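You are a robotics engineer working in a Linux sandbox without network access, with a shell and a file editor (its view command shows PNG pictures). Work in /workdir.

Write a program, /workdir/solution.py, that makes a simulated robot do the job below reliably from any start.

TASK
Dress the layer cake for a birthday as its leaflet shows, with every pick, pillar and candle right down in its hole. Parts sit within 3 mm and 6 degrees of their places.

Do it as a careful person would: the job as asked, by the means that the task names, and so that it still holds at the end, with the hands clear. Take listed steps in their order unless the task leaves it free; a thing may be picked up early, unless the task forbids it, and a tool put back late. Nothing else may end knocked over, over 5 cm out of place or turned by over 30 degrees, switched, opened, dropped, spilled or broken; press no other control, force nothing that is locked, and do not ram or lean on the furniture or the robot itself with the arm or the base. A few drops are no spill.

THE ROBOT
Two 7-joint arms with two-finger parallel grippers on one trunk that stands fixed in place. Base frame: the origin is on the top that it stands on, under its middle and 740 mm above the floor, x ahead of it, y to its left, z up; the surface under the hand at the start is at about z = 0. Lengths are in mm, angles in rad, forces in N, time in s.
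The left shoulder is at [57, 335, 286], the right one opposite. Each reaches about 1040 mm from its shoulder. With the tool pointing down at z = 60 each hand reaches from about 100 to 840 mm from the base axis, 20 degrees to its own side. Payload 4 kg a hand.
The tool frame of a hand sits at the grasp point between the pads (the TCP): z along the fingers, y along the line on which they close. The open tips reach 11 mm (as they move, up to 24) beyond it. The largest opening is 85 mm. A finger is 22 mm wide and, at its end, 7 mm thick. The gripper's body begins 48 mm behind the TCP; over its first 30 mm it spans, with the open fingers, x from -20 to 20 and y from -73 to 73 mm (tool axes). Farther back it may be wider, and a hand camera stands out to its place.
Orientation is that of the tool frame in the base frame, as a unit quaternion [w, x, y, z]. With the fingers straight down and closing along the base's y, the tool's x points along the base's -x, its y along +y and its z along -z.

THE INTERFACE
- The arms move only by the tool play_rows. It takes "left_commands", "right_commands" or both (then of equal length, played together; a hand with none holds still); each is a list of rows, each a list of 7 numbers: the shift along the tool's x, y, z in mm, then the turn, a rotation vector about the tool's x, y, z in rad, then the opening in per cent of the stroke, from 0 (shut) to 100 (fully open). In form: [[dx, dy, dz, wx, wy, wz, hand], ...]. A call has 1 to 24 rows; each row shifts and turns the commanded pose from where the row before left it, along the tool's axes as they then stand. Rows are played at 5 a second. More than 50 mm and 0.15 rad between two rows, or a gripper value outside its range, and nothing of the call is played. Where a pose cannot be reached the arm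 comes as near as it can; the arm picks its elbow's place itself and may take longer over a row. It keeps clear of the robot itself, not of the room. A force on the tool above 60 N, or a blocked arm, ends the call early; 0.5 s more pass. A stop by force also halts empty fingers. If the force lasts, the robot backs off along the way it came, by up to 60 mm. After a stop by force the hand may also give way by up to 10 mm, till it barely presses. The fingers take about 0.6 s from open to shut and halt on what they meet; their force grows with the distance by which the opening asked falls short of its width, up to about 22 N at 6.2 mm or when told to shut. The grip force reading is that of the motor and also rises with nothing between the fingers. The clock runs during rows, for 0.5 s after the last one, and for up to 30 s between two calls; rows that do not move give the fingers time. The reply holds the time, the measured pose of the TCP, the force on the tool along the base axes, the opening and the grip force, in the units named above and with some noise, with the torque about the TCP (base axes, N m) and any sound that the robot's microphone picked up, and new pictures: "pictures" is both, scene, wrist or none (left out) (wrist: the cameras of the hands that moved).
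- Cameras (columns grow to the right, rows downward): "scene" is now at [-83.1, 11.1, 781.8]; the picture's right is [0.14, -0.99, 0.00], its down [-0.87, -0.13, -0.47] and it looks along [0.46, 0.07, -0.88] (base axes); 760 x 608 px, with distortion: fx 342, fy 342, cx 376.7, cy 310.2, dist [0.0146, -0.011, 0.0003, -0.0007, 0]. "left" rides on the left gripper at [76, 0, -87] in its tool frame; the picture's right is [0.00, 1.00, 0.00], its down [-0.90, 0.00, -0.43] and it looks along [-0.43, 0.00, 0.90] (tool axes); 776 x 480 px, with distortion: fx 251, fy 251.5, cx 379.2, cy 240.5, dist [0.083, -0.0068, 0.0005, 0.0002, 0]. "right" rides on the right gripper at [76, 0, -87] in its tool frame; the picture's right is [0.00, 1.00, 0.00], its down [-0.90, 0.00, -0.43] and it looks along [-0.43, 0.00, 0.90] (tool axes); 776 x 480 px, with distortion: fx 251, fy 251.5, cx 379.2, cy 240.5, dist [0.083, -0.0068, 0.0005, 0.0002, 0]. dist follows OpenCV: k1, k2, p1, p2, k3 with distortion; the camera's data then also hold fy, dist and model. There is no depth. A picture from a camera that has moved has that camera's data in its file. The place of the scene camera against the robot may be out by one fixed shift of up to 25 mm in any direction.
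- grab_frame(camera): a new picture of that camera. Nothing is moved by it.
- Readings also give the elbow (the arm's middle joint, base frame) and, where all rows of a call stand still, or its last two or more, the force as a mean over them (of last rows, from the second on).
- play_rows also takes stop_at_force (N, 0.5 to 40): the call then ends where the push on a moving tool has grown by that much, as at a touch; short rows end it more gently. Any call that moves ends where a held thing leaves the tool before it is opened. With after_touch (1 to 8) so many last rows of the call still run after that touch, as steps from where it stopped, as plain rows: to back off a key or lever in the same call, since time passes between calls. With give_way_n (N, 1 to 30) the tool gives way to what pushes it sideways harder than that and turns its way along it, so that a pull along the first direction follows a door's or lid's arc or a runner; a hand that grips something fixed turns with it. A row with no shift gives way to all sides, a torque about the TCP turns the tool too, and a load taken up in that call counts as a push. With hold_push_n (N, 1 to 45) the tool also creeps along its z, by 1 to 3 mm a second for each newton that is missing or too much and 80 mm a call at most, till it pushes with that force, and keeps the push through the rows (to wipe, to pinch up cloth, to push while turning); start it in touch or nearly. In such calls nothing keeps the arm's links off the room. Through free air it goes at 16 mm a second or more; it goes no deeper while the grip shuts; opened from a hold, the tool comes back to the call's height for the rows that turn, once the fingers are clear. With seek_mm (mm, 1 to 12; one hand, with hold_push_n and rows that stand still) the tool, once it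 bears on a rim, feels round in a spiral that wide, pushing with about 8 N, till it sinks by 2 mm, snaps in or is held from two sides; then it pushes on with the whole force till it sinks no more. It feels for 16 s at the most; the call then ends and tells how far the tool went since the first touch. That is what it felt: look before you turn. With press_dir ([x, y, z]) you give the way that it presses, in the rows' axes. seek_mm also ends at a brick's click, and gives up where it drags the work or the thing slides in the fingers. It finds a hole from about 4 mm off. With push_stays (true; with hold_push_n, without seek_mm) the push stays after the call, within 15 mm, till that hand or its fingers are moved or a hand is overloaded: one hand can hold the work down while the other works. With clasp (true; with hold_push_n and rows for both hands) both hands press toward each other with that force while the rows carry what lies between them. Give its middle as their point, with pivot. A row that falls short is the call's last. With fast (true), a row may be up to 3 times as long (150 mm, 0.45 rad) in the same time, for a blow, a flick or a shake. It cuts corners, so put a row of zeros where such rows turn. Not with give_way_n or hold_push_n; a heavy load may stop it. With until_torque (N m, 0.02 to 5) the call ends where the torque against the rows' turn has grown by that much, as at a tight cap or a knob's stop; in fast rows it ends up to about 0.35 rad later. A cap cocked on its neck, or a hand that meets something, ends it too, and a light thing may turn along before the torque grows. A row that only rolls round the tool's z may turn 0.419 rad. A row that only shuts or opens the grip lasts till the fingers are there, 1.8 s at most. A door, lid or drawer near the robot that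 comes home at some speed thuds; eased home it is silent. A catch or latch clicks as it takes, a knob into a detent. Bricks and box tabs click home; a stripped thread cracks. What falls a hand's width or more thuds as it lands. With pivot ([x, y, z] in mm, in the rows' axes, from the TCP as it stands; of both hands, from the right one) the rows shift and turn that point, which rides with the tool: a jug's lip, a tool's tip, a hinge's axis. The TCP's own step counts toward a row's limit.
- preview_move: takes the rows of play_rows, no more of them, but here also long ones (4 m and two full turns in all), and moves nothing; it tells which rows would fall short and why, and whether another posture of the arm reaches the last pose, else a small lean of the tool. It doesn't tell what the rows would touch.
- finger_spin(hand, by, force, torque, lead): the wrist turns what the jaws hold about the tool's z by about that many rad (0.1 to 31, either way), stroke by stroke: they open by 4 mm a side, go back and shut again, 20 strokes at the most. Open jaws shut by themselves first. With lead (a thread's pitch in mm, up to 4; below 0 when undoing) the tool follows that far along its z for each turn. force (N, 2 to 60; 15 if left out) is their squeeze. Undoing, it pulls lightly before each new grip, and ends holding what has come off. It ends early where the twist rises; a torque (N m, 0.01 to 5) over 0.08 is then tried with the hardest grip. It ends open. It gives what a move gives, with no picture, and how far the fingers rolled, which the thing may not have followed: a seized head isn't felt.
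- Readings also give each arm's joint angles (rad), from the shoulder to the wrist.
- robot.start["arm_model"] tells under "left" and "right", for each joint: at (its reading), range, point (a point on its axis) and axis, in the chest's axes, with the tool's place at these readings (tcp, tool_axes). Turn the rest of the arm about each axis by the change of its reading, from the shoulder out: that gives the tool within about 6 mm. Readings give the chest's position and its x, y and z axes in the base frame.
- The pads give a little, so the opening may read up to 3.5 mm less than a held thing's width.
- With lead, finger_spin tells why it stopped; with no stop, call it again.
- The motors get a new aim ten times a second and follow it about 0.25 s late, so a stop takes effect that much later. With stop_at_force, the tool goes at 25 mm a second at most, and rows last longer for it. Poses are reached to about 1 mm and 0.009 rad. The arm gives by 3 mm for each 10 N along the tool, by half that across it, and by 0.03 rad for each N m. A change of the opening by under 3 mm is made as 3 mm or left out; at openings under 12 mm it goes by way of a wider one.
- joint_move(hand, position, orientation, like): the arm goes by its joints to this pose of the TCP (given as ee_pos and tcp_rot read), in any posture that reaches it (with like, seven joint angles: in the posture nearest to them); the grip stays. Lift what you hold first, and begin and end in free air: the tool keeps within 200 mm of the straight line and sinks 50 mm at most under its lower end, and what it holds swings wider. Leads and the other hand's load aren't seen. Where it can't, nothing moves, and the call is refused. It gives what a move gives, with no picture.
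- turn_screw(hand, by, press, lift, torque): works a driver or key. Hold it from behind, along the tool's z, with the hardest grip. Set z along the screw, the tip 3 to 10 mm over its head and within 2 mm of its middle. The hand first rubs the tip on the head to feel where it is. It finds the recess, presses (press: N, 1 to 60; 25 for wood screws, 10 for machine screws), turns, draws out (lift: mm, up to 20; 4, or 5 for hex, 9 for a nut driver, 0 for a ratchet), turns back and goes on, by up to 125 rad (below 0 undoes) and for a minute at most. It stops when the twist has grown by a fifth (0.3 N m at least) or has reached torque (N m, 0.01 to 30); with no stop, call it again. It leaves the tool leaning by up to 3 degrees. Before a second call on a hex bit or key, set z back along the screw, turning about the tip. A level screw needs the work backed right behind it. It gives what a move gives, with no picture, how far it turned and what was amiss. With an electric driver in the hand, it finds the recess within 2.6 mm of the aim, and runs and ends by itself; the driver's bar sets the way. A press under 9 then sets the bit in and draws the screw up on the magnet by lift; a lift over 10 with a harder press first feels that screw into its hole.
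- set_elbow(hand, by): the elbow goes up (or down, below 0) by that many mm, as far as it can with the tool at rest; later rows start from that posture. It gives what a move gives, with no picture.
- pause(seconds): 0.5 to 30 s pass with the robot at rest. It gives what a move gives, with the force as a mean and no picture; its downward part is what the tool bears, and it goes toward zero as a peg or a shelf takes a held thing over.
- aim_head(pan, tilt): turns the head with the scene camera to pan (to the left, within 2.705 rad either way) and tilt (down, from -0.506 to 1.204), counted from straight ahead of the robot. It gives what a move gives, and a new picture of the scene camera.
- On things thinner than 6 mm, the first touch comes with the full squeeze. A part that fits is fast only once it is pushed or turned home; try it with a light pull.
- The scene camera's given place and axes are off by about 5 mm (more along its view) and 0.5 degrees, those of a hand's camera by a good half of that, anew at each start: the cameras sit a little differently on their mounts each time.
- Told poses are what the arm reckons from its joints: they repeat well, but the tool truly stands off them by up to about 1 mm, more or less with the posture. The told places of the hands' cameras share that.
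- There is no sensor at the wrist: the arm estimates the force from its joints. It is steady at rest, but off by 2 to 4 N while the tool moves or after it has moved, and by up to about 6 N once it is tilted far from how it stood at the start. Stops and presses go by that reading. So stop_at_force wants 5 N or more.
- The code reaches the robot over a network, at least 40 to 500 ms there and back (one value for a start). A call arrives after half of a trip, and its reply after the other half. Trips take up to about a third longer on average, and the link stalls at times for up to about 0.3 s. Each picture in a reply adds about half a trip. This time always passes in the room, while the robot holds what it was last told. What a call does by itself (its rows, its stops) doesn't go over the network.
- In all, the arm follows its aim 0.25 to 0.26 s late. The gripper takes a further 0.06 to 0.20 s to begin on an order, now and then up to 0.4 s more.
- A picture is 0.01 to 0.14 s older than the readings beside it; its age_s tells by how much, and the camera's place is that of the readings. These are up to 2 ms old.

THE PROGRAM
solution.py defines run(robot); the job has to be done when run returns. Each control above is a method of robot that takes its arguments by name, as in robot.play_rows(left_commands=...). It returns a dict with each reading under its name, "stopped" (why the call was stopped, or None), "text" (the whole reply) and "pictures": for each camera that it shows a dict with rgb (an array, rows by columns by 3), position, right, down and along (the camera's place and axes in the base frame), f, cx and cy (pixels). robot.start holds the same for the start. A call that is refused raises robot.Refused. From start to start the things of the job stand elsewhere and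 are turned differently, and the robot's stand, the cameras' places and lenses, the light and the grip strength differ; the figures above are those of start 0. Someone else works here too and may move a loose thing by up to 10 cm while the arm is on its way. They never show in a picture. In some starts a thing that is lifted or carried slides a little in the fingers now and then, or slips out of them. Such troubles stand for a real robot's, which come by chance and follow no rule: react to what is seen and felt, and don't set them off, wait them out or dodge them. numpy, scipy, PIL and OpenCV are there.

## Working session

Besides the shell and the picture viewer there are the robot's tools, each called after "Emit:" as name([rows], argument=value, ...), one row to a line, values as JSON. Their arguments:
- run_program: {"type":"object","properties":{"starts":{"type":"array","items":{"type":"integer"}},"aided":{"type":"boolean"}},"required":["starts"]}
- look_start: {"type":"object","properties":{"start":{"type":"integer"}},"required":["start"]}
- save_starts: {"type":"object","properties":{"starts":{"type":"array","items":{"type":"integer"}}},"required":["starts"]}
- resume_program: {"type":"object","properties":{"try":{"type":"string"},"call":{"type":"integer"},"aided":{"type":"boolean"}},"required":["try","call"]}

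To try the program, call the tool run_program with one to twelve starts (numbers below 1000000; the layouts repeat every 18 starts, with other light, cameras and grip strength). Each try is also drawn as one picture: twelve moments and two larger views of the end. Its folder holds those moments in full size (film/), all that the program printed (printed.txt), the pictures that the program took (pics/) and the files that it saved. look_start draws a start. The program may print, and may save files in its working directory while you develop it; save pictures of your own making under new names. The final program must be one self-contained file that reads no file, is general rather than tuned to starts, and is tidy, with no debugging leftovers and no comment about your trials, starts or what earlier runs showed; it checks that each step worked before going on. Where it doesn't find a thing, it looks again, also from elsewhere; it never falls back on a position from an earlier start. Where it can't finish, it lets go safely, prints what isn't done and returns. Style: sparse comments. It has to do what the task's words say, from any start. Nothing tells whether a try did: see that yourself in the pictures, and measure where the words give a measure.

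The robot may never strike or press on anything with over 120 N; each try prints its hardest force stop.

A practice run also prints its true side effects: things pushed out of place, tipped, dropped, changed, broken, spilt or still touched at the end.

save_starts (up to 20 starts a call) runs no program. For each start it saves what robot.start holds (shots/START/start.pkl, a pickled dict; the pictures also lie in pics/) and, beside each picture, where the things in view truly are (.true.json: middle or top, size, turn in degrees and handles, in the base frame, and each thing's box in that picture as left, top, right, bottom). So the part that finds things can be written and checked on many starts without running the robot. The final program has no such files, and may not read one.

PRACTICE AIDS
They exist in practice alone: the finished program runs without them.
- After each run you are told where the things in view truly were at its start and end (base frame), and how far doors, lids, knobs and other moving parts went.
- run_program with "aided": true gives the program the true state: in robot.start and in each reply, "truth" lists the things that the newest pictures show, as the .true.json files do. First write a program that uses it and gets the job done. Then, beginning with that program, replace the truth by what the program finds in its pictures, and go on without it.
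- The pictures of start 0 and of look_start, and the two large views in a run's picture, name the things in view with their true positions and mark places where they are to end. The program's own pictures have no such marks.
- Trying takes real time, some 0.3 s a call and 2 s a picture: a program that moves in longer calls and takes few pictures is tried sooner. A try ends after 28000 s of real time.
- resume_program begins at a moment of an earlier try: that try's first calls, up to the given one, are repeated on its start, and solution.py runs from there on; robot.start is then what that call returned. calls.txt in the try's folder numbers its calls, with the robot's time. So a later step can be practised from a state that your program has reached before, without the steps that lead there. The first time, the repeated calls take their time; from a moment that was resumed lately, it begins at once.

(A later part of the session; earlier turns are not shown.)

```bash
cd /workdir && cat src/d_view.py
```

```text
# ---------------------------------------------------------------- pictures

def ramp(value, low, high):
    return np.clip((value - low) / (high - low), 0, 1)


def chroma(rgb):
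    logs = np.log(rgb + 12)
    return logs[..., 0] - logs[..., 1], logs[..., 1] - logs[..., 2]


def lookup(image, pixels):
    flat = pixels.reshape(-1, 2).astype(np.float32)
    padded = np.resize(flat, (len(flat) // 1000 + 1, 1000, 2))
    values = cv2.remap(image, padded, None, cv2.INTER_LINEAR, borderMode=cv2.BORDER_REPLICATE)
    return values.reshape((-1,) + image.shape[2:])[:len(flat)].reshape(pixels.shape[:-1] + image.shape[2:])


class Camera:
    """What has been learnt about a camera: how it sits on its mount, and its colour cast."""

    def __init__(self, name):
        self.name, self.mount, self.gain = name, np.eye(4), None
        self.doubt = 15.0 if name == "scene" else 3.0


class View:
    def __init__(self, camera, picture, arms):
        self.camera, self.raw = camera, picture["rgb"]
        self.told = frame(np.array(picture["position"], float), picture["along"], np.array(picture["right"], float))
        self.focal = np.array([picture["f"], picture.get("fy", picture["f"])])
        self.middle = np.array([picture["cx"], picture["cy"]])
        self.lens = np.array(picture.get("dist", np.zeros(5)), float)
        self.size = np.array(self.raw.shape[1::-1])
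        self.tools = {arm.name: arm.pose for arm in arms}
        self.robot = np.vstack([np.vstack([place_balls(arm.pose, hand_balls(round(arm.width))),
                                           limb_balls(arm.q, arm.side)]) for arm in arms])
        self.robot = self.robot[norm(self.robot[:, :3] - self.eye) > self.robot[:, 3] + 6]
        if camera.gain is None:
            camera.gain = self.grey_balance()

    @property
    def pose(self):
        return self.told @ self.camera.mount

    @property
    def eye(self):
        return self.pose[:3, 3]

    def local(self, points):
        pose = self.pose
        return (points - pose[:3, 3]) @ pose[:3, :3]

    def project(self, points):
        return self.pixels(self.local(points))

    def pixels(self, local):
        depth = np.maximum(local[..., 2], 1.0)
        x, y = local[..., 0] / depth, local[..., 1] / depth
        k1, k2, p1, p2, k3 = self.lens
        square = np.minimum(x * x + y * y, 6)
        radial = 1 + square * (k1 + square * (k2 + square * k3))
        return stack(x * radial + 2 * p1 * x * y + p2 * (square + 2 * x * x),
                     y * radial + 2 * p2 * x * y + p1 * (square + 2 * y * y)) * self.focal + self.middle

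    def scale(self, points):
        """Pixels to the mm."""
        return self.focal[0] / norm(points - self.eye)

    def frames(self, pixels):
        return (np.abs(pixels - self.size / 2) < self.size / 2 - 5).all(-1)

    def shows(self, points, things):
        """Which points are in the picture with neither the robot nor one of the things in front."""
        ray, far = unit(points - self.eye), norm(points - self.eye)
        centres = self.robot[:, :3] - self.eye
        along = np.clip(ray @ centres.T, 0, far[:, None] - 3)
        miss = (centres ** 2).sum(1) - 2 * along * (ray @ centres.T) + along ** 2
        seen = self.frames(self.project(points)) & (miss > (self.robot[:, 3] + 0.5) ** 2).all(1)
        back = np.minimum(2.5 + np.geomspace(2, 420, 26) - 2, far[seen, None] - 130).clip(2.5)
        probes = points[seen, None] - ray[seen, None] * back[..., None]
        seen[seen] = (distance(probes, things, far=1.0) > 0).all(1)
        return seen

    def grey_balance(self):
        """Gains that make the table's top grey; it is what most of the picture shows around the robot."""
        pixels = self.project(stack(*combos(np.arange(0, 520, 8), np.arange(-500, 500, 8)), 0))
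        colours = lookup(cv2.blur(self.raw, (3, 3)), pixels[self.frames(pixels)]).astype(float)
        colours = colours[colours.max(1) > 60]
        hues = stack(*chroma(colours))
        crowd = (norm(hues[::20, None] - hues) < 0.025).sum(1) * (norm(hues[::20]) < 0.28)
        grey = colours[norm(hues - hues[::20][crowd.argmax()]) < 0.04].mean(0)
        return (grey.mean() / grey).astype(np.float32)

    @property
    @functools.lru_cache(maxsize=6)
    def rgb(self):
        return cv2.GaussianBlur(self.raw * self.camera.gain, (0, 0), 0.7)

    def colour(self, name):
        """How much each pixel has a colour, from 0 to 1."""
        return self.colours[name] / np.float32(255)

    def colours(self):
        red, yellow = chroma(self.rgb)
        green, blue = self.rgb[..., 1], self.rgb[..., 2]
        scale = self.focal[0] / max(self.eye[2], 150)

        def bump(image, operation, size):
            kernel = np.ones((int(size * scale) | 1,) * 2, np.uint8)
            return cv2.morphologyEx(np.log(image + 12), operation, kernel)

        grey = ramp(red + yellow, 0.5, 0.3) * ramp(red, -0.2, -0.1)
        stripes = ramp(bump(green, cv2.MORPH_BLACKHAT, 9), 0.08, 0.3)
        golden = ramp(yellow, 0.3, 0.55) * ramp(red, 0.42, 0.3) * ramp(yellow - 2 * red, -0.05, 0.15)
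        level = np.log(cv2.medianBlur(np.where(grey > 0.5, blue, np.median(blue[grey > 0.5])).clip(0, 255).astype(np.uint8),
                                      min(int(45 * scale), 99) | 1) + 12.0).astype(np.float32)
        maps = {"tan": ramp(yellow, 0.17, 0.27) * ramp(yellow, 0.9, 0.7) * ramp(red, 0.02, 0.06) * ramp(red, 0.52, 0.44),
                "orange": ramp(yellow, 0.55, 0.8) * ramp(red, 0.16, 0.24),
                "bee": ramp(cv2.GaussianBlur(golden, (0, 0), 1.8 * scale), 0.1, 0.45)
                * ramp(cv2.GaussianBlur(stripes, (0, 0), 2.5 * scale), 0.03, 0.2),
                "white": grey * ramp(np.log(self.rgb[..., 0] + 12) - level, 0.03, 0.16),
                "blue": ramp(red, -0.1, -0.3),
                "line": stripes,
                "paper": ramp(red + yellow, 0.04, 0.09) * ramp(red + yellow, 0.3, 0.2),
                "table": ramp(red + yellow, 0.09, 0.04) * ramp(green, 40, 70)}
        return {name: (255 * image).astype(np.uint8) for name, image in maps.items()}

    def cover(self, things, margin=2.0):
        """Where the picture shows neither the robot nor one of the things."""
        free = np.zeros(self.raw.shape[:2], np.uint8)
        free[4:-4, 4:-4] = 1
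        sphere = np.vstack([ring(np.sin(a), np.cos(a), 8) for a in (-1.1, -0.4, 0.4, 1.1)])
        groups = [apply(t.pose, s.skin)[None] for t in things for s in t.kind.solids if s.half.max() < 500]
        for shapes in map(self.local, groups + [self.robot[:, None, :3] + sphere * (self.robot[:, None, 3:] + 1)]):
            ahead, pixels = shapes[..., 2] > 10, self.pixels(shapes).clip(-3e4, 3e4).round().astype(np.int32)
            for i in np.flatnonzero((ahead & (norm(shapes[..., :2]) < 2.5 * shapes[..., 2])).any(1)):
                cv2.fillConvexPoly(free, cv2.convexHull(pixels[i, ahead[i]]), 0)
        size = int(2 * margin * self.focal[0] / max(self.eye[2], 150)) | 1
        return cv2.erode(free, np.ones((size, size), np.uint8)).astype(np.float32)


# ---------------------------------------------------------------- fitting a thing to pictures

# The mix of red, green and blue in which each colour is brighter than what lies around it.
CONTRAST = {"white": (0.1, 0.2, 0.7), "dark": (-0.4, -0.4, -0.2), "tan": (0.5, 0, -0.7), "orange": (0.4, 0, -0.8),
            "bee": (0, -0.1, -0.9), "blue": (-0.9, -0.1, 0.1), "paper": (0.8, 0.2, -0.3), "line": (-0.5, -0.5, 0)}
RIM_COLOURS = list(CONTRAST)


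def facing(a, b, c):
    return unit(np.cross(b - a, c - a))


def outline(kind, pose, view, things):
    """The visible points on a thing's outline: own frame, normals in the picture, colours."""
    eye = apply(inv(pose), view.eye[None])[0]
    marks = [(points, colour) for points, colour in kind.marks if unit(eye - points[0]) @ facing(*points[:3]) > 0.35]
    rims = []
    for points, colour in [*kind.hulls, *marks]:
        local = view.local(apply(pose, points))
        if local[:, 2].min() < 15:
            return np.zeros((0, 3)), np.zeros((0, 2)), np.zeros(0, int)
        flat = local[:, :2] / local[:, 2:] * view.focal
        order = cv2.convexHull(flat.astype(np.float32), returnPoints=False)[:, 0]
        order = np.append(order, order[0])
        along = np.diff(flat[order], axis=0)
        rims.append((points[order], flat[order], unit(along[:, ::-1] * [1, -1]), np.cumsum(np.r_[0, norm(along)]), colour))
    found = []
    for index, (points, flat, _, length, colour) in enumerate(rims):
        count = int(np.clip(length[-1] / 2.5, 8, 110))
        at = np.interp((np.arange(count) + 0.5) * length[-1] / count, length, np.arange(len(length)))
        side, part = at.astype(int), (at % 1)[:, None]
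        here = flat[side] + part * (flat[side + 1] - flat[side])
        keep = np.full(count, colour is not None)
        for other, (_, rim, normals, _, tint) in enumerate(rims[:len(kind.hulls)]):
            if other != index and (index < len(kind.hulls) or tint is None):
                keep &= (here @ normals.T - (rim[:-1] * normals).sum(1)).max(1) > 0.7
        step = (points[side + 1] - points[side])[keep]
        found.append((points[side][keep] + part[keep] * step, unit(step),
                      np.full(keep.sum(), RIM_COLOURS.index(colour or "white"))))
    points, steps, colours = map(np.concatenate, zip(*found))
    seen = view.shows(apply(pose, points), things)
    points, steps = points[seen], steps[seen]
    along = view.project(apply(pose, points + 0.2 * steps)) - view.project(apply(pose, points))
    return points, unit(along[:, ::-1] * [1, -1]), colours[seen]


def find_edges(view, pixels, normals, colours, span):
    """How far along its normal each point's edge lies, in pixels, and how clear it is, from 0 to 1."""
    offsets = np.arange(-span - 2, span + 2.1, 0.5)
    profile = lookup(view.rgb, pixels[:, None] + normals[:, None] * offsets[:, None])
    own = (profile * np.array(list(CONTRAST.values()))[colours, None]).sum(-1)
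    response = np.maximum(own[:, 2:-4] - own[:, 4:-2], 0.3 * norm(profile[:, 2:-4] - profile[:, 4:-2]))
    lines = colours == RIM_COLOURS.index("line")
    response[lines] = (own[:, 3:-3] - (own[:, :-6] + own[:, 6:]) / 2)[lines].clip(0)
    offsets, rows = offsets[3:-3], np.arange(len(pixels))
    before, here, after = response[:, :-2], response[:, 1:-1], response[:, 2:]
    peaks = np.where((here >= before) & (here > after), here, 0)
    best = (np.sqrt(peaks) * np.exp(-(offsets[1:-1] / span) ** 2)).argmax(1)
    before, here, after = before[rows, best], here[rows, best], after[rows, best]
    offset = offsets[best + 1] + 0.25 * ((after - before) / np.maximum(2 * here - before - after, 1e-3)).clip(-1, 1)
    strength = (peaks[rows, best] / (0.035 * (profile.mean((1, 2)) + 25))) ** 2
    return offset, strength / (1 + strength)


def fit(kind, pose, views, things, doubt, carriers=None, exact=1, spans=(5, 4, 3, 2, 1.2, 0.8)):
    """Moves a pose till the outline lies on the edges in the views.

    doubt holds how far each of the pose's shifts and turns may be off. With carriers, one for each view,
    the pose counts from these. The first views, as many as exact says, count as true; the others may slip.
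    Returns the pose, the share of the outline that is matched, and how many points that rests on."""
    middle = shift(kind.centre)
    prior = pose @ middle
    carriers = carriers or [np.eye(4)] * len(views)
    slips = np.zeros((len(views), 3))
    slip_doubt = np.repeat([0.1 if i < exact else view.camera.doubt for i, view in enumerate(views)], 3)
    stiffness = np.diag(1 / np.concatenate([doubt, slip_doubt]) ** 2)
    axes = np.kron(np.eye(2), pose[:3, :3])
    stiffness[:6, :6] = axes.T @ stiffness[:6, :6] @ axes
    matched = count = 0
    for span in spans:
        square = stiffness.copy()
        force = -stiffness @ np.concatenate([untwist(inv(prior) @ pose @ middle), slips.ravel()])
        matched = count = 0
        for i, view in enumerate(views):
            world = shift(slips[i]) @ carriers[i] @ pose
            points, normals, colours = outline(kind, world, view, things)
            if len(points) < 6:
                continue
            places = apply(world, points)
            pixels = view.project(places)
            scale = view.scale(places.mean(0))
            reach = max(span * scale, 1.5)
            offset, clear = find_edges(view, pixels, normals, colours, reach)
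            slope = np.einsum("knp,np->nk", view.project(places + 0.1 * np.eye(3)[:, None]) - pixels, normals) / 0.1
            own = slope @ world[:3, :3]
            jacobian = np.zeros((len(points), len(square)))
            jacobian[:, :3], jacobian[:, 3:6] = own, np.cross(points - kind.centre, own)
            jacobian[:, 6 + 3 * i:9 + 3 * i] = slope
            weight = clear / (1 + (offset / (0.4 * reach)) ** 2) / (0.5 + 0.3 * reach) ** 2
            square += jacobian.T @ (jacobian * weight[:, None])
            force += jacobian.T @ (weight * offset)
            matched += (clear * np.exp(-(offset / (0.7 + 0.35 * scale)) ** 2)).sum()
            count += len(points)
        step = np.linalg.solve(square, force)
        pose = pose @ middle @ twist(step[:6]) @ inv(middle)
        slips += step[6:].reshape(-1, 3)
    return pose, matched / max(count, 1), count


def standing(doubt, turning=0.3):
    return np.array([doubt, doubt, 0.05, 0.001, 0.001, turning])


def loose(doubt, turning):
    return np.array([doubt] * 3 + [turning] * 3)


def agreement(kind, pose, view, things):
    """How well the colours in a view speak for a pose, from -1 to 1, and the share that it shows."""
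    vote = shown = 0
    for points, colour, weight in kind.dots:
        points = apply(pose, points)
        seen = view.shows(points, things)
        vote += weight * (seen * (2 * lookup(view.colour(colour), view.project(points)) - 1)).mean()
        shown += abs(weight) * seen.mean()
    return vote / (shown + 0.05), shown / sum(abs(weight) for _, _, weight in kind.dots)


class Evidence:
    """What some views tell about the places that the known things leave free."""

    def __init__(self, views, things):
        self.views, self.free = views, [view.cover(things) for view in views]

    def sharpness(self, points):
        """For each view, the pixels to the mm with which it shows each point."""
        sharp = []
        for view, free in zip(self.views, self.free):
            local = view.local(points)
            steep = ramp(unit(view.eye - points)[..., 2], 0.3, 0.75)
            sharp.append(lookup(free, view.pixels(local)) * view.scale(points) * steep * (local[..., 2] > 20))
        return np.array(sharp)

    def vote(self, dots, poses, most=99):
        """How well the colours speak for each of the poses."""
        middles = poses[:, :3, 3]
        weights = self.sharpness(np.vstack([apply(poses[::len(poses) // 20 + 1], d[0]).reshape(-1, 3) for d in dots])).mean(1)
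        total, trust = np.zeros(len(middles)), 1e-6
        for i in np.argsort(-weights)[:most]:
            view = self.views[i]
            for points, colour, weight in dots:
                signed = (2 * view.colour(colour) - 1) * self.free[i]
                total += weights[i] * weight * lookup(signed, view.project(apply(poses, points))).mean(1)
            trust += weights[i]
        return total / trust / sum(abs(d[2]) for d in dots)

    def share(self, colour, level, floor):
        """A map of how much of a colour shows at some height over a floor."""
        points = floor.points * [1, 1, 0] + level * Z
        weights = self.sharpness(points) ** 2
        total = sum(w * lookup(view.colour(colour), view.project(points)) for w, view in zip(weights, self.views))
        return floor.picture(total / (weights.sum(0) + 0.02))

    def spots(self, colour, radius, level, floor):
        """The middles and strengths of the patches of a colour, best first."""
        share = cv2.GaussianBlur(self.share(colour, level, floor), (0, 0), 0.6 * radius / floor.step)
        peaks = (share == ndimage.maximum_filter(share, int(2 * radius / floor.step) + 1))[floor.inside]
        share = share[floor.inside]
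        peaks = np.flatnonzero(peaks & (share > 0.13))
        return [(floor.points[i] * [1, 1, 0] + level * Z, share[i]) for i in peaks[np.argsort(-share[peaks])]]


class Floor:
    """A grid over a level surface on which things may lie."""
    step = 3.0

    def __init__(self, level, holds):
        cells = stack(*np.meshgrid(np.arange(-260, 760, self.step), np.arange(-720, 720, self.step)), level)
        self.level, self.inside = level, holds(cells)
        self.points = cells[self.inside]

    def picture(self, values):
        image = np.zeros(self.inside.shape, np.float32)
        image[self.inside] = values
        return image


# For each kind: the colour, radius and own place of the patch by which it is spotted, how far off that may be,
# and the ways in which it can rest, the usual ones first: tilt, roll and the height of the patch.
SPOTTING = {
    PLATE: ("orange", 70, PLATE_TOP, 21, [(0, 0, PLATE_TOP)]),
    BIG_RACK: ("tan", 65, 42, 36, [(0, 0, 42)]),
    SMALL_RACK: ("tan", 42, 28, 36, [(0, 0, 28)]),
    HEXAGON: ("tan", 24, HEX_TOP, 12, [(0, 0, HEX_TOP)]),
    HIVE: ("orange", 14, 18, 6, [(0, 0, 18), (95, 0, 15.3)]),
    BEE: ("bee", 9, 39, 6, [(90, 90, 8), (79, 90, 8.5), (135, 90, 8), (180, 0, 8), (70, 0, 14.3), (90, 0, 14)]),
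    PILLAR: ("white", 10, 55, 30, [(91.4, 0, 10.6)]),
    HOLDER: ("white", 7, 25, 6, [(90, 0, 7.6), (180, 0, 8)]),
    CANDLE: ("blue", 6, 25, 18, [(90, 0, 4)]),
}


def resting_poses(kind, level):
    """The ways a thing can rest on a surface, with its spotted patch above the origin, and the number of each way."""
    _, _, spot, _, rests = SPOTTING[kind]
    poses = []
    for tilt, roll, up in rests:
        period = 360 if tilt % 180 else 360 / (kind.symmetry or 360)
        lying = shift((level + up) * Z) @ turn("y", rad(tilt)) @ turn("z", rad(roll)) @ shift(-spot * Z)
        poses.append(turn("z", rad(np.arange(0, period, min(15, 350 / kind.radius)))) @ lying)
    return np.concatenate(poses), np.repeat(np.arange(len(poses)), [len(turns) for turns in poses])


def identify(kind, place, level, evidence, things, guesses=()):
    """The merit and the best pose of a kind of thing at a spotted patch."""
    def judge(pose, doubt, rarity):
        pose, match, count = fit(kind, pose, views, things, doubt)
        return (match + evidence.vote(kind.dots, pose[None], 3)[0]) / 2 * count / (count + 15) - rarity, pose

    _, radius, spot, window, rests = SPOTTING[kind]
    sharp = evidence.sharpness(place * [1, 1, 0] + ring(level + min(radius, spot), radius, 8)).mean(1)
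    views = [evidence.views[i] for i in np.argsort(-sharp)[:4] if sharp[i] > 0.4 * sharp.max()]
    steps = np.linspace(-window, window, min(2 * window // 3 + 1, 13))
    poses, ways = resting_poses(kind, level)
    poses = (shift(grid(steps, steps, 0) + place * [1, 1, 0])[:, None] @ poses).reshape(-1, 4, 4)
    ways = np.resize(ways, len(poses))
    votes = evidence.vote(kind.dots, poses, 3) - 0.02 * ways
    found = [(0, None)] + [judge(pose, standing(4), 0.02) for pose in guesses]
    for _ in range(2 + len(rests)):
        best = votes.argmax()
        if votes[best] > 0.05:
            found.append(judge(poses[best], standing(4), 0.008 * ways[best]))
        votes[(ways == ways[best]) & (norm(poses[:, :3, 2] - poses[best, :3, 2]) < 0.5)] = -1
    found.sort(key=lambda pair: -pair[0])
    if kind in (BEE, HOLDER, PILLAR, CANDLE) and found[0][0] < 0.6:
        found += [judge(pose, np.array([4, 4, 2, 0.3, 0.3, 0.3]), 0.08) for _, pose in found[:3] if pose is not None]
    return max(found, key=lambda pair: pair[0])


def find_ring(view, centre, radius):
    """The pixel at the middle of the white ring round a hole near centre, or None."""
    steps = np.arange(-66, 67) / 3
    across = stack(*np.meshgrid(steps, steps), 0)
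    patch = lookup(view.rgb, view.project(centre + across)) @ np.float32([-0.3, 0, 1])
    trim = 66 - int(3 * radius + 6)
    far = norm(across[trim:-trim, trim:-trim])
    match = cv2.matchTemplate(patch, ((far < radius) & (far > radius - 3.3)).astype(np.float32), cv2.TM_CCOEFF_NORMED)
    _, quality, _, corner = cv2.minMaxLoc(match)
    centre = centre + np.append(np.subtract(corner, trim) / 3, 0)
    spokes = ring(0, 1, 48)
    for span in (2.5, 1.5):
        radii = radius + np.linspace(-span, span, 31)
        blue = lookup(view.rgb, view.project(centre + spokes[:, None] * radii[:, None]))[..., 2]
        fall = np.maximum(-np.gradient(blue, axis=1), 0) ** 3 + 1e-9
        edge = fall @ radii / fall.sum(1)
        circle = least_squares(lambda c: spokes[:, :2] @ c[:2] + c[2] - edge, [0, 0, radius], loss="soft_l1", f_scale=0.1)
        centre, radius = centre + np.append(circle.x[:2], 0), circle.x[2]
    return view.project(centre) if quality > 0.5 and np.abs(circle.fun).mean() < 0.25 else None


def rings_in(view, cake, things):
    """Pairs of a hole's place on the cake and the pixel where it shows."""
    pairs = []
    for holes, radius in ((PILLAR_HOLES, 10.4), (BEE_HOLES, 6.4)):
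        for hole, centre in zip(holes, apply(cake, holes)):
            if unit(view.eye - centre)[2] > 0.55 and view.shows(centre + ring(0, radius + 3, 8), things).all():
                pixel = find_ring(view, centre, radius)
                if pixel is not None:
                    pairs.append((hole, pixel))
    return pairs


def calibrate(camera, views, cake, things, doubt):
    """Finds how a camera sits, and with it the cake; doubt is that of both. Returns the cake's pose."""
    for _ in range(2):
        sights = [(view, *map(np.array, zip(*pairs))) for view in views if (pairs := rings_in(view, cake, things))]
        if sum(len(holes) for _, holes, _ in sights) < 3 * len(views):
            raise Trouble(f"the {camera.name} camera does not show the cake's holes")

        def misfit(change):
            camera.mount = twist(change[:6])
            errors = [(view.project(apply(cake @ twist(change[6:]), holes)) - pixels).ravel() / 0.3
                      for view, holes, pixels in sights]
            return np.concatenate(errors + [change / doubt])

        change = least_squares(misfit, np.zeros(12), x_scale=doubt, loss="soft_l1").x
        if np.percentile(np.abs(misfit(change)[:-12]), 85) > 5:
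            raise Trouble(f"the pictures of the {camera.name} camera don't agree")
        cake = cake @ twist(change[6:])
    return cake
```

```bash
cd /workdir && for s in 6 7 8 10 11; do echo "#### $s"; grep -E '==|!!|STOP|GONE|SOUND|lost|GAVE|REFUSED|SURVEYED|push' runs/020_start$s/log.txt | cut -c1-170 | head -70; tail -1 runs/020_start$s/log.txt | cut -c1-100; done
```

```text
#### 6
 133  50  25 SURVEYED missing [] cpu 15
 135  52  26 == bee at [318.5 426.5   8. ] yaw 34 tilt 90 TRUE [-1.5  1.5  0. ] yaw -146.0 tilt 90
 160  63  29 !!  the fingers missed the bee
 166  66  30 == bee at [435.5 293.1   8. ] yaw -165 tilt 90
 190  77  33 STOP play_rows stopped in row 2 (left hand): the held thing left the tool; the commanded pose is now the 
 192  78  33 !!  the fingers missed the bee
 194  80  34 == bee at [87.1 25.3  8. ] yaw 115 tilt 90
 208  84  35   push right [-0.3 -0.5 -0.8] [ 51.1 -29.5   0. ]
 226  91  36 !!  the bee can't be gripped where it is
 241  98  39 == bee at [125.    7.4   5.8] yaw 71 tilt 79 TRUE [-3.  -0.4  2.2] yaw -107.0 tilt 90
 265 103  40   push left [-0.3  0.2 -0.9] [21.7 81.1  0. ]
 285 111  41 !!  the bee can't be gripped where it is
 297 117  44 == bee at [119.8  49.    8. ] yaw 109 tilt 90
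 415 184  57 == bee at [206.7 288.7   8. ] yaw 74 tilt 90 TRUE [-1.7  0.3  0. ] yaw 75.0 tilt 90
 562 258  70 == bee at [499.6  74.8   8. ] yaw -144 tilt 90 TRUE [-0.6 -1.8  0. ] yaw 36.0 tilt 90
 599 272  73 STOP play_rows stopped in row 2 (right hand): the held thing left the tool; the commanded pose is now the
 601 273  73 !!  the fingers missed the bee
 606 276  74 == bee at [401.1 189.1   8. ] yaw -58 tilt 90
 637 289  77 !!  the fingers missed the bee
 643 292  78 == bee at [317.3 427.3   8. ] yaw 34 tilt 90 TRUE [ 0.7 -0.3  0. ] yaw -148.0 tilt 90
 683 309  81 !!  the fingers missed the bee
 687 312  82 == bee at [435.5 291.5   8. ] yaw -165 tilt 90 TRUE [0.5 5.5 0. ] yaw 14.0 tilt 90
 710 322  84 !!  the fingers missed the bee
 712 324  85 == bee at [498.9  74.7   8. ] yaw -144 tilt 90
 731 333  87 !!  the fingers missed the bee
 737 336  88 == bee at [401.3 188.2   8. ] yaw -58 tilt 90
 762 346  90 !!  the fingers missed the bee
 769 349  91 == bee at [436.1 298.    8. ] yaw -166 tilt 90 TRUE [1.9 4.  0. ] yaw 12.0 tilt 90
 778 352  92   push left [-0.6  0.  -0.8] [ 8.8 32.8  0. ]
 793 358  93 !!  the bee can't be gripped where it is
 798 363  96 == bee at [443.4 323.1   8. ] yaw -170 tilt 90 TRUE [ 0.6 -1.1  0. ] yaw 10.0 tilt 90
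 824 374  99 !!  the fingers missed the bee
 826 376 100 == bee at [443.6 322.8   8. ] yaw -170 tilt 90 TRUE [ 1.4 -0.8 -2. ] yaw 9.0 tilt 79
 843 385 102 !!  the fingers missed the bee
 845 387 103 == bee at [318.5 426.1   8. ] yaw 32 tilt 90 TRUE [ 0.5 -1.1  0. ] yaw -146.0 tilt 90
 949 449 115 == bee at [444.8 322.1   8. ] yaw -171 tilt 90 TRUE [ 0.2 -0.1 -2. ] yaw 10.0 tilt 79
 986 463 118 !!  the fingers missed the bee
 990 466 119 == bee at [401.2 189.    8. ] yaw -58 tilt 90
1022 480 122 !!  the fingers missed the bee
1028 483 123 == bee at [499.9  75.4   8. ] yaw -144 tilt 90
1058 497 126 !!  the fingers missed the bee
1064 500 127 == bee at [445.6 322.6   8. ] yaw -171 tilt 90 TRUE [ 6.4  0.4 -2. ] yaw 11.0 tilt 79
1086 509 129 !!  the fingers missed the bee
1088 511 130 == bee at [401.3 188.8   8. ] yaw -58 tilt 90
1115 523 132 !!  the fingers missed the bee
1121 526 133 == bee at [500.1  76.1   8. ] yaw -141 tilt 90
1143 537 135 !!  the fingers missed the bee
1149 540 136 == bee at [453.8 324.7   5.8] yaw -166 tilt 79 TRUE [-0.8 -0.7  0.2] yaw 14.0 tilt 79
1167 546 138   push right [-0.1  0.7 -0.7] [-15.3  57.    0. ]
1184 553 139 STOP play_rows stopped in row 15 (right hand): the force on the tool changed by as much as was asked; the
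1187 554 139 !!  the right arm did not get there: stopped in row 15 (right hand): the force on the tool changed by as much as was asked; the commanded pose now lies on th
1199 560 142 == bee at [449.6 352.2   5.8] yaw -163 tilt 79 TRUE [ 0.4 -0.2  0.2] yaw 17.0 tilt 79
1209 563 143   push left [-0.3 -0.1 -0.9] [-24.  24.   0.]
1225 570 144 !!  the bee can't be gripped where it is
1230 575 147 == bee at [432.7 367.3   8. ] yaw -151 tilt 90 TRUE [ 0.3 -1.3  0. ] yaw 29.0 tilt 90
1262 587 150 !!  the fingers missed the bee
1264 589 151 == bee at [433.1 366.7   8. ] yaw -151 tilt 90 TRUE [ 0.9  0.3 -2. ] yaw 29.0 tilt 79
1282 599 153 !!  the fingers missed the bee
1284 601 154 == bee at [434. 367.   8.] yaw -151 tilt 90 TRUE [-2.  3.  0.] yaw 31.0 tilt 90
1410 667 169 == bee at [401.4 188.9   8. ] yaw -58 tilt 90
1451 683 172 !!  the fingers missed the bee
1455 686 173 == bee at [500.5  76.4   7.9] yaw -141 tilt 90
1493 702 178 !!  the other hand can't get at the bee
1498 704 179 !!  the other hand can't get at the bee
1509 708 180 STOP play_rows stopped in row 10 (left hand): the force on the tool changed by as much as was asked; the 
1515 711 180 !!  the bee has to be gripped anew
1518 715 183 == bee at [276.  366.5   8. ] yaw 113 tilt 90
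1552 727 186 STOP play_rows stopped in row 2 (right hand): the held thing left the tool; the commanded pose is now the
1554 728 186 !!  the fingers missed the bee
1561 731 187 == bee at [276.5 367.2   8. ] yaw 113 tilt 90
3619 1852 416 GAVE UP the left arm did not get there: None
#### 7
 153  73  41 SURVEYED missing [] cpu 21
 157  76  42 == bee at [184.8 427.1   8. ] yaw 41 tilt 90 TRUE [1.2 1.9 0. ] yaw -139.0 tilt 90
 199  92  46 !!  the right arm did not get there: None
 203  96  46 !!  the right arm did not get there: None
 292 160  57 == bee at [163.8 151.7   7.3] yaw 154 tilt 82 TRUE [ 0.2 -1.7 -1.3] yaw -26.0 tilt 79
 429 276  78 == bee at [328.4 443.6   8. ] yaw -168 tilt 90 TRUE [ 0.6 -1.6  0. ] yaw 11.0 tilt 90
 526 343  93 == bee at [288.1 483.1   8. ] yaw -43 tilt 90
 610 407 107 == bee at [239.5 186.2   5.8] yaw -42 tilt 79
 628 412 108   push right [ 0.3 -0.  -0.9] [29.4 17.   0. ]
 641 419 109 !!  the bee can't be gripped where it is
 651 425 112 == bee at [261.7 185.6   5.8] yaw -56 tilt 79
 668 430 113   push right [ 0.9 -0.  -0.5] [24. 24.  0.]
 682 437 114 !!  the bee can't be gripped where it is
 800 497 147 == bee at [280.9 194.5   5.8] yaw -69 tilt 79
 815 502 147   push right [ 0.2 -0.3 -0.9] [-34.   0.   0.]
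 827 508 148 !!  the bee can't be gripped where it is
 850 522 155 == bee at [260.9 195.3   8. ] yaw -43 tilt 90
 942 588 168 == bee at [228.  133.9   5.8] yaw -49 tilt 79
 970 597 170   push right [ 0.7 -0.  -0.7] [42.  72.7  0. ]
 986 603 171 !!  the bee can't be gripped where it is
 999 610 174 == bee at [262.8 198.1   5.8] yaw -41 tilt 79
1008 613 175   push right [ 0.5  0.2 -0.8] [32.8  8.8  0. ]
1023 621 176 !!  the bee can't be gripped where it is
1032 627 179 == bee at [284.1 203.    5.8] yaw -47 tilt 79
1046 633 180   push right [ 0.1 -0.3 -0.9] [-34.   0.   0.]
1060 639 181 !!  the bee can't be gripped where it is
1068 645 184 == bee at [257.2 194.4   8. ] yaw -15 tilt 90
1164 717 199 == pillar at [354.3 370.3  50. ] yaw 0 tilt 0 TRUE [ 2.7 -0.3 -0. ] yaw -90.0 tilt 0
1233 778 209 == pillar at [355.8 315.1  50. ] yaw -3 tilt 0 TRUE [ 1.2 -0.1  0. ] yaw -90.0 tilt 0
1296 838 218 == pillar at [355.9 260.7  50. ] yaw 2 tilt 0 TRUE [ 1.1 -0.7  0. ] yaw -90.0 tilt 0
1377 901 227 == plate at [547.5 327.7  36.5] yaw 68 tilt 0 TRUE [ 1.5 -1.7  0.5] yaw 37.0 tilt 0
1440 950 236 == hexagon cake at [ 116.3 -165.9   18. ] yaw 50 tilt 0 TRUE [-1.3  1.9  0. ] yaw -100.0 tilt 0
1452 956 238   lost holder [ 266.6 -363.1    7.6]
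1496 995 247 == hexagon cake at [ 206.3 -118.    18. ] yaw 9 tilt 0 TRUE [-0.3  1.   0. ] yaw -81.0 tilt 0
1564 1050 260 == hexagon cake at [ 156.4 -245.5   18. ] yaw 10 tilt 0 TRUE [-1.4  1.5 -0. ] yaw -80.0 tilt 0
1594 1067 263 STOP play_rows stopped in row 2 (left hand): the held thing left the tool; the commanded pose is now the 
1629 1098 271 == hive at [ 446.6 -268.1   17. ] yaw 0 tilt 0
1701 1153 283 == holder at [ 265.6 -365.3    7.6] yaw -139 tilt 90 TRUE [1.4 1.3 0.4] yaw 11.0 tilt 90
1798 1220 297 == holder at [162.7  37.    7.6] yaw 75 tilt 90 TRUE [ 0.3 -0.   0.4] yaw 166.0 tilt 90
1882 1285 311 == holder at [333.1 -89.3   7.6] yaw -105 tilt 90 TRUE [ 0.9 -0.7 -0.6] yaw 168.0 tilt 90
1921 1305 314 !!  the holder has to be gripped anew
1929 1310 317 == holder at [ 240.4 -107.6    7.6] yaw 71 tilt 90 TRUE [-0.4  0.6 -0.6] yaw 139.0 tilt 90
2024 1379 332 == candle at [ 376.  -133.1   35.5] yaw 0 tilt 0 TRUE [-0.  -1.9  0.5] yaw -95.0 tilt 0
2085 1429 342 == candle at [ 371.7 -184.2   35.5] yaw -6 tilt 0 TRUE [ 0.3 -0.8  0.5] yaw -95.0 tilt 0
2155 1478 350 == candle at [ 366.  -235.4   35.5] yaw 1 tilt 0 TRUE [1.  1.4 0.5] yaw -95.0 tilt 0
2220 1528 358   off [-0.   0.1  0.9] [0.1 0.4 0.1]
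#### 8
 195  84  43 SURVEYED missing ['bee'] cpu 24
 221  96  50 == bee at [155.7  35.8   8. ] yaw -131 tilt 90
 318 160  65 == bee at [ 70.8 236.4   8. ] yaw 67 tilt 90 TRUE [-2.8  1.6  0. ] yaw -113.0 tilt 90
 340 168  67   push right [-0.7  0.3 -0.7] [  -0. -114.    0.]
 358 175  68 !!  the bee can't be gripped where it is
 369 181  71 == bee at [ 72.3 143.4   8. ] yaw 27 tilt 90 TRUE [-2.3  1.6  0. ] yaw -152.0 tilt 90
 471 255  86 == bee at [200.9 209.7   8. ] yaw 12 tilt 90
 498 269  89 !!  the fingers missed the bee
 504 272  90 == bee at [525.1 182.1   8. ] yaw -90 tilt 90 TRUE [-13.1   0.9  15. ] yaw -92.0 tilt 180
 583 307 101 !!  the bee has slid in the fingers
 589 311 102 !!  the bee can't be brought to its place
 589 312 103 !!  the bee can't be brought to its place
 604 319 104 !!  the bee has to be gripped anew
 621 328 109 == bee at [443.7 254.4   8. ] yaw 120 tilt 90 TRUE [-1.7 -0.4  0. ] yaw -60.0 tilt 90
 648 342 112 !!  the fingers missed the bee
 653 345 113 == bee at [520.  123.2  19.1] yaw -93 tilt 141
 749 415 128 == bee at [214.3 365.9  17.9] yaw 163 tilt 135
 765 419 129   push left [-0.4 -0.4 -0.8] [98.7 57.   0. ]
 784 427 130 !!  the bee can't be gripped where it is
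 794 434 133 == bee at [258.8 378.3   8. ] yaw 87 tilt 90
 893 501 147 == bee at [443.7 254.3   8. ] yaw 120 tilt 90 TRUE [-0.7 -0.3 -2. ] yaw -59.0 tilt 79
 916 511 149 !!  the fingers missed the bee
 921 514 150 == bee at [201.5 211.    8. ] yaw 11 tilt 90
1017 581 164 == bee at [444. 254.   8.] yaw 120 tilt 90 TRUE [-3.  8. -2.] yaw -55.0 tilt 79
1048 596 168 !!  the fingers missed the bee
1054 599 169 == bee at [442.5 262.    8. ] yaw 125 tilt 90 TRUE [-1.5  0.  -2. ] yaw -55.0 tilt 79
1072 608 171 !!  the fingers missed the bee
1077 611 172 == bee at [442.7 262.1   8. ] yaw 125 tilt 90 TRUE [-1.7  0.9 -2. ] yaw -55.0 tilt 79
1102 623 175 !!  the fingers missed the bee
1107 626 176 == bee at [442.5 262.4   8. ] yaw 125 tilt 90 TRUE [-0.5 -0.4 -2. ] yaw -54.0 tilt 79
1122 635 178 !!  the fingers missed the bee
1128 638 179 == bee at [442.8 262.3   8. ] yaw 125 tilt 90 TRUE [ 0.2  0.7 -2. ] yaw -56.0 tilt 79
1152 650 182 !!  the fingers missed the bee
1157 653 183 == bee at [444.5 262.8   7.9] yaw 125 tilt 90 TRUE [-1.5  0.2 -1.9] yaw -56.0 tilt 79
1173 663 185 !!  the fingers missed the bee
1178 666 186 == bee at [444.6 262.5   7.9] yaw 124 tilt 90 TRUE [-0.6  1.5 -1.9] yaw -58.0 tilt 79
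1203 679 189 STOP play_rows stopped in row 2 (right hand): the held thing left the tool; the commanded pose is now the
1204 680 189 !!  the fingers missed the bee
1210 683 190 == bee at [445.4 263.4   7.9] yaw 122 tilt 90 TRUE [-1.4  0.6 -1.9] yaw -58.0 tilt 79
1229 694 192 !!  the fingers missed the bee
1234 697 193 == bee at [445.5 263.4   7.9] yaw 122 tilt 90 TRUE [-0.5  0.6 -1.9] yaw -57.0 tilt 79
1259 709 196 !!  the fingers missed the bee
1264 712 197 == bee at [445.8 263.2   7.9] yaw 123 tilt 90 TRUE [ 1.2  1.8 -1.9] yaw -50.0 tilt 79
1281 721 199 !!  the fingers missed the bee
1286 724 200 == bee at [448.9 264.8   7.9] yaw 131 tilt 90
1290 726 201   lost bee [448.9 264.8   7.9]
1290 726 201 !!  the bee is not where it was
1299 732 204 == bee at [467.5 299.1   8. ] yaw -114 tilt 90 TRUE [2.5 0.9 0. ] yaw 66.0 tilt 90
1390 795 217 == pillar at [290.  501.   10.9] yaw -29 tilt 91 TRUE [-1.   2.   0.1] yaw -119.0 tilt 91
1492 862 230 == pillar at [343.9 240.4  50. ] yaw 0 tilt 0 TRUE [ 6.1 -5.4 -0. ] yaw -89.0 tilt 0
1499 866 231   lost pillar [343.9 240.4  50. ]
1499 866 231 !!  the pillar is not where it was
1507 871 234 == pillar at [341.7 295.9  50. ] yaw -0 tilt 0 TRUE [ 7.3 -5.9  0. ] yaw -89.0 tilt 0
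1516 874 235   lost pillar [341.7 295.9  50. ]
1516 874 235 !!  the pillar is not where it was
1527 879 238 == pillar at [349.4 288.8  50. ] yaw 0 tilt 0 TRUE [-0.4  1.2  0. ] yaw -89.0 tilt 0
1610 944 248 == pillar at [350.1 235.7  50. ] yaw 0 tilt 0 TRUE [-0.1 -0.7  0. ] yaw -89.0 tilt 0
1636 959 251 !!  there is no place to look from
1704 1008 260 == plate at [565.1 383.1  36.5] yaw 79 tilt 0 TRUE [-0.1 -0.1  0.5] yaw 169.0 tilt 0
1762 1048 268 == hexagon cake at [ 149.1 -175.4   18. ] yaw 32 tilt 0 TRUE [-0.1  2.4 -0. ] yaw -58.0 tilt 0
1790 1062 271 STOP play_rows stopped in row 2 (left hand): the held thing left the tool; the commanded pose is now the 
1829 1092 279 == hexagon cake at [ 199.5 -258.8   18. ] yaw 10 tilt 0 TRUE [-0.5  2.8 -0. ] yaw 99.0 tilt 0
1909 1141 290 == hexagon cake at [ 237.9 -121.    18. ] yaw 18 tilt 0 TRUE [-0.9  1.   0. ] yaw -73.0 tilt 0
1978 1189 301 == hive at [148.5 -20.1  17.1] yaw -3 tilt 0
2042 1231 311 == holder at [ 454.7 -182.8    9.5] yaw -123 tilt 93 TRUE [ 1.3  0.8 -1.5] yaw 119.0 tilt 90
2137 1295 323 == holder at [ 407.8 -127.9    7.6] yaw -123 tilt 90 TRUE [-0.8  0.9  0.4] yaw -18.0 tilt 90
2189 1324 330 REFUSED joint_move it found no way there; nothing moved
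2189 1324 330 REFUSED joint_move it found no way there; nothing moved
2189 1324 330 REFUSED joint_move it found no way there; nothing moved
2211 1332 333 !!  the holder has slid in the fingers
2642 1620 395   off [0.  0.1 0.7] [ 0.  -0.2  0.3]
#### 10
 129  57  31 SURVEYED missing [] cpu 17
 131  59  32 == bee at [296.6 509.6   8. ] yaw -11 tilt 90
 216 119  45 == bee at [453.5 129.9   9.5] yaw 140 tilt 70
 301 175  55 == bee at [259.9 350.3   8. ] yaw 85 tilt 90 TRUE [0.1 1.7 0. ] yaw 85.0 tilt 90
 315 178  55   push left [-0.6 -0.5 -0.7] [57.  15.3  0. ]
 331 184  56 !!  the bee can't be gripped where it is
 338 189  59 == bee at [283.5 357.6   5.8] yaw 82 tilt 79 TRUE [-0.5  0.4  0.2] yaw 82.0 tilt 79
 357 194  60   push left [-0.1 -0.6 -0.8] [51.1 29.5  0. ]
 374 202  61 !!  the bee can't be gripped where it is
 381 207  64 == bee at [325.9 381.9   8. ] yaw 72 tilt 90 TRUE [0.1 1.1 0. ] yaw 71.0 tilt 90
 490 279  77 == bee at [129.4 140.5   8. ] yaw 121 tilt 90
 602 347  92 == bee at [150.6 180.9   8. ] yaw -79 tilt 90
 712 414 105 == bee at [190.5 274.7  22. ] yaw -106 tilt 180 TRUE [0.5 0.3 1. ] yaw 71.0 tilt 180
 746 426 109 !!  the bee lies otherwise than it seemed
 754 429 110 == bee at [177.4 272.    5.8] yaw 93 tilt 79 TRUE [13.6  3.  17.2] yaw 71.0 tilt 180
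 787 441 113 !!  the bee lies otherwise than it seemed
 794 444 114 == bee at [203.9 270.5   8. ] yaw -109 tilt 90 TRUE [-12.9   4.5  15. ] yaw 71.0 tilt 180
 824 456 118   lost bee [190.8 275.1  22. ]
 824 456 118 !!  the bee is not where it was
 974 517 151 !!  no bee is to be seen
 988 525 156 == bee at [190.4 275.1  22. ] yaw -109 tilt 180 TRUE [ 0.6 -0.1  1. ] yaw 71.0 tilt 180
1017 535 159 !!  the bee lies otherwise than it seemed
1024 538 160 == bee at [175.6 273.8   8. ] yaw 90 tilt 90 TRUE [15.4  1.2 15. ] yaw 71.0 tilt 180
1053 549 164 !!  the bee lies otherwise than it seemed
1060 552 165 == bee at [178.6 271.9   5.8] yaw 94 tilt 79 TRUE [12.4  3.1 17.2] yaw 71.0 tilt 180
1082 561 168 !!  the bee lies otherwise than it seemed
1089 564 169 == bee at [204.  270.4   8. ] yaw -110 tilt 90 TRUE [-13.    4.6  15. ] yaw 71.0 tilt 180
1120 577 173 !!  the bee lies otherwise than it seemed
1126 580 174 == bee at [176.9 271.    5.8] yaw 91 tilt 79 TRUE [14.1  4.  17.2] yaw 71.0 tilt 180
1156 591 178 !!  the bee lies otherwise than it seemed
1163 594 179 == bee at [184.3 271.5   9.5] yaw -7 tilt 70 TRUE [ 6.7  3.5 13.5] yaw 71.0 tilt 180
1172 597 180   lost bee [184.3 271.5   9.5]
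1172 597 180 !!  the bee is not where it was
1287 646 203   lost holder [ 443.4 -239.3    7.6]
1343 665 213 !!  no bee is to be seen
1381 684 220 == bee at [190.8 275.1  22. ] yaw -109 tilt 180 TRUE [ 0.2 -0.1  1. ] yaw 71.0 tilt 180
1398 692 222   push right [ 0.2  0.3 -0.9] [  -0. -114.    0.]
1407 694 223 !!  the bee lies otherwise than it seemed
1414 697 224 == bee at [190.6 275.3  22. ] yaw -113 tilt 180 TRUE [ 0.4 -0.3  1. ] yaw 71.0 tilt 180
1446 708 227 !!  the bee lies otherwise than it seemed
1453 711 228 == bee at [176.1 274.4   8. ] yaw 88 tilt 90 TRUE [14.9  0.6 15. ] yaw 71.0 tilt 180
1477 720 231 !!  the bee lies otherwise than it seemed
1485 723 232 == bee at [204.3 270.7   8. ] yaw -108 tilt 90 TRUE [-13.3   4.3  15. ] yaw 71.0 tilt 180
1514 734 236 !!  the bee lies otherwise than it seemed
1522 737 237 == bee at [175.7 271.7   8. ] yaw 93 tilt 90 TRUE [15.3  3.3 15. ] yaw 71.0 tilt 180
1548 745 240 !!  the bee lies otherwise than it seemed
1555 747 240 GAVE UP the bee lies otherwise than it seemed
1555 748 241 == pillar at [371.5 435.7  10.9] yaw 125 tilt 91 TRUE [0.5 0.3 0.1] yaw 35.0 tilt 91
1664 824 254 == pillar at [327.2 191.2  50. ] yaw -0 tilt 0 TRUE [0.8 1.8 0. ] yaw -91.0 tilt 0
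1755 887 264 == pillar at [329.3 247.4  49.9] yaw 20 tilt 0 TRUE [-0.3  0.6  0.1] yaw -91.0 tilt 0
1804 907 268 STOP play_rows stopped in row 23 (left hand): the arm was blocked (forearm on something outside); the com
1804 908 269 !!  the left arm did not get there: stopped in row 23 (left hand): the arm was blocked (forearm on something outside); the commanded pose is now the measured
1866 958 276 == plate at [550.6 305.   36.5] yaw 7 tilt 0 TRUE [0.4 0.  0.5] yaw 97.0 tilt 0
1936 1009 285 == hexagon cake at [  73.9 -138.9   18. ] yaw 38 tilt 0 TRUE [1.1 0.9 0. ] yaw -172.0 tilt 0
2018 1058 296 == hexagon cake at [ 204.3 -232.7   18. ] yaw 25 tilt 0 TRUE [ 0.7 -0.3  0. ] yaw -65.0 tilt 0
2090 1104 306 !!  the hexagon cake does not sit in its place
2109 1111 309 == hexagon cake at [243.6  14.7 153.7] yaw 179 tilt 5 TRUE [1.4 0.3 0.3] yaw 90.0 tilt 5
2185 1170 324 == hexagon cake at [ 194.6 -357.9   18. ] yaw 32 tilt 0 TRUE [ 0.4 -0.1  0. ] yaw 123.0 tilt 0
2226 1190 327 !!  the left arm did not get there: None
2229 1194 327 !!  the left arm did not get there: None
2233 1198 327 !!  the left arm did not get there: None
2237 1202 327 !!  the left arm did not get there: None
2241 1206 327 !!  the left arm did not get there: None
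2289 1237 336 == hive at [ 445.1 -187.8   17. ] yaw 2 tilt 0
2363 1286 346 == holder at [ 118.8 -224.8    7.6] yaw 57 tilt 90 TRUE [1.2 0.8 0.4] yaw 136.0 tilt 90
2484 1351 359 == holder at [ 443.8 -239.2    7.6] yaw 175 tilt 90 TRUE [0.2 0.2 0.4] yaw 83.0 tilt 90
2586 1418 372 == holder at [ 447.1 -109.     7.6] yaw 127 tilt 90 TRUE [-0.1  1.   0.4] yaw -145.0 tilt 90
2679 1482 386 == candle at [ 352.1 -278.9   35.5] yaw -0 tilt 0 TRUE [ 0.9 -0.1  0.5] yaw -106.0 tilt 0
2758 1536 396 == candle at [ 380.4 -183.7   35.5] yaw 0 tilt 0 TRUE [-0.4  0.7  0.5] yaw -106.0 tilt 0
2840 1588 406 == candle at [ 365.5 -231.4   35.5] yaw -2 tilt 0 TRUE [0.5 0.4 0.5] yaw -106.0 tilt 0
2904 1634 413   off [-0.2 -0.2  0.3] [ 0.  -0.2  0.1]
#### 11
 121  51  29 SURVEYED missing [] cpu 16
 125  54  30 == bee at [187.3 359.9   8. ] yaw -178 tilt 90 TRUE [-0.3 -0.9 -0. ] yaw 2.0 tilt 90
 159  71  33 !!  the right arm did not get there: None
 163  75  33 !!  the right arm did not get there: None
 167  79  33 !!  the right arm did not get there: None
 170  83  33 !!  the right arm did not get there: None
 181  91  34 !!  the right arm did not get there: None
 209 104  39 STOP play_rows stopped in row 1 (right hand): the held thing left the tool; the commanded pose is now the
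 213 106  39 !!  the bee can't be brought to its place
 217 108  40 !!  the bee can't be brought to its place
 217 109  41 !!  the bee can't be brought to its place
 238 117  42 !!  the bee has to be gripped anew
 246 122  45 == bee at [250.7 -23.9   5.8] yaw -121 tilt 79 TRUE [ 1.3 -0.1  0.2] yaw -121.0 tilt 79
 264 127  46   push left [ 0.1  0.6 -0.8] [-24.  24.   0.]
 279 134  47 !!  the bee can't be gripped where it is
 290 140  50 == bee at [233.6  -5.6   8. ] yaw -128 tilt 90
 398 209  63 == bee at [382.7 559.2   9.5] yaw 73 tilt 70
 509 276  76 == bee at [298.4 532.2   8. ] yaw -34 tilt 90 TRUE [0.6 0.8 0. ] yaw -34.0 tilt 90
 618 341  90 == bee at [336.1 538.5   9.5] yaw 81 tilt 70
 730 409 103 == bee at [209.3 479.3   8. ] yaw 150 tilt 90
 747 415 104   push left [ 0.3 -0.5 -0.8] [ 0. 84.  0.]
 764 421 105 !!  the bee can't be gripped where it is
 770 426 108 == bee at [218.9 550.7   8. ] yaw 94 tilt 90 TRUE [-0.9 -0.7  0. ] yaw -86.0 tilt 90
 862 487 121 == bee at [520.7 275.6   8. ] yaw -28 tilt 90
 882 492 122   push left [ 0.4 -0.4 -0.8] [-42.   72.7   0. ]
 900 500 123 !!  the bee can't be gripped where it is
 907 505 126 == bee at [514.1 324.5   5.8] yaw -46 tilt 79
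 915 508 127   push left [-0.3 -0.5 -0.8] [-41.7 -41.7   0. ]
 933 516 128 !!  the bee can't be gripped where it is
 939 521 131 == bee at [493.5 299.7   8. ] yaw -56 tilt 90
 968 535 134 !!  the fingers missed the bee
 974 538 135 == bee at [493.7 300.5   8. ] yaw -54 tilt 90
 994 550 137 !!  the fingers missed the bee
1000 553 138 == bee at [493.6 301.1   8. ] yaw -54 tilt 90
1029 571 141 !!  the fingers missed the bee
1034 574 142 == bee at [493.6 300.9   8. ] yaw -54 tilt 90
1053 585 144 !!  the fingers missed the bee
1059 588 145 == bee at [492.1 300.6   8. ] yaw -53 tilt 90
1082 599 148 !!  the fingers missed the bee
1087 602 149 == bee at [490.8 300.8   7.9] yaw -54 tilt 90
1106 613 151 !!  the fingers missed the bee
1111 616 152 == bee at [490.3 301.3   7.9] yaw -53 tilt 90
1134 629 155 !!  the fingers missed the bee
1140 632 156 == bee at [490.2 301.6   7.9] yaw -53 tilt 90
1158 643 158 !!  the fingers missed the bee
1164 646 159 == bee at [489.7 301.7   7.9] yaw -52 tilt 90
1188 659 162 !!  the fingers missed the bee
1193 662 163 == bee at [489.5 302.2   7.9] yaw -52 tilt 90
1213 674 165 !!  the fingers missed the bee
1218 677 166 == bee at [489.4 302.1   7.9] yaw -52 tilt 90
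1241 690 169 !!  the fingers missed the bee
1246 693 170 == bee at [488.9 302.8   7.9] yaw -52 tilt 90
1267 705 172 !!  the fingers missed the bee
1272 708 173 == bee at [488.9 302.6   7.9] yaw -51 tilt 90
1294 720 176 !!  the fingers missed the bee
1299 723 177 == bee at [487.4 302.9   7.9] yaw -52 tilt 90
1320 734 179 STOP play_rows stopped in row 4 (left hand): the held thing left the tool; the commanded pose is now the 
1320 734 179 !!  the left arm did not get there: stopped in row 4 (left hand): the held thing left the tool; the commanded pose is now the measured one
1321 735 179   GONE at [482.4 298.  129.4] yaw -49 tilt 90
1324 736 179 GAVE UP the left arm did not get there: stopped in row 4 (left hand): the held thing left the tool; the commanded pose is now the measured one
1324 737 180 == pillar at [391.9 304.1  10.9] yaw 128 tilt 91 TRUE [ 0.1 -0.1  0.1] yaw 37.0 tilt 91
1434 810 192 == pillar at [356.4 415.2  50. ] yaw 0 tilt 0 TRUE [ 0.6 -0.2  0. ] yaw -90.0 tilt 0
1448 815 194   lost pillar [357.1 415.1  50. ]
1448 815 194 !!  the pillar is not where it was
1459 823 199 == pillar at [356.8 415.5  50. ] yaw -0 tilt 0 TRUE [ 0.2 -0.5  0. ] yaw -90.0 tilt 0
1538 882 208 == pillar at [356.3 470.   50. ] yaw 2 tilt 0 TRUE [0.7 0.  0. ] yaw -90.0 tilt 0
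1635 949 218 == plate at [560.8 445.6  36.5] yaw 99 tilt 0 TRUE [0.2 0.4 0.5] yaw 69.0 tilt 0
1700 995 227 == hexagon cake at [ 114.3 -160.6   18. ] yaw 57 tilt 0 TRUE [0.7 0.6 0. ] yaw 85.0 tilt 0
1777 1044 240 == hexagon cake at [ 353.3 -235.6   18. ] yaw 7 tilt 0 TRUE [0.7 0.6 0. ] yaw -84.0 tilt 0
1846 1089 250 !!  the hexagon cake does not sit in its place
2854 1725 397   off [ 0.1 -0.1  0.3] [ 0.1 -0.1  0.8]
```

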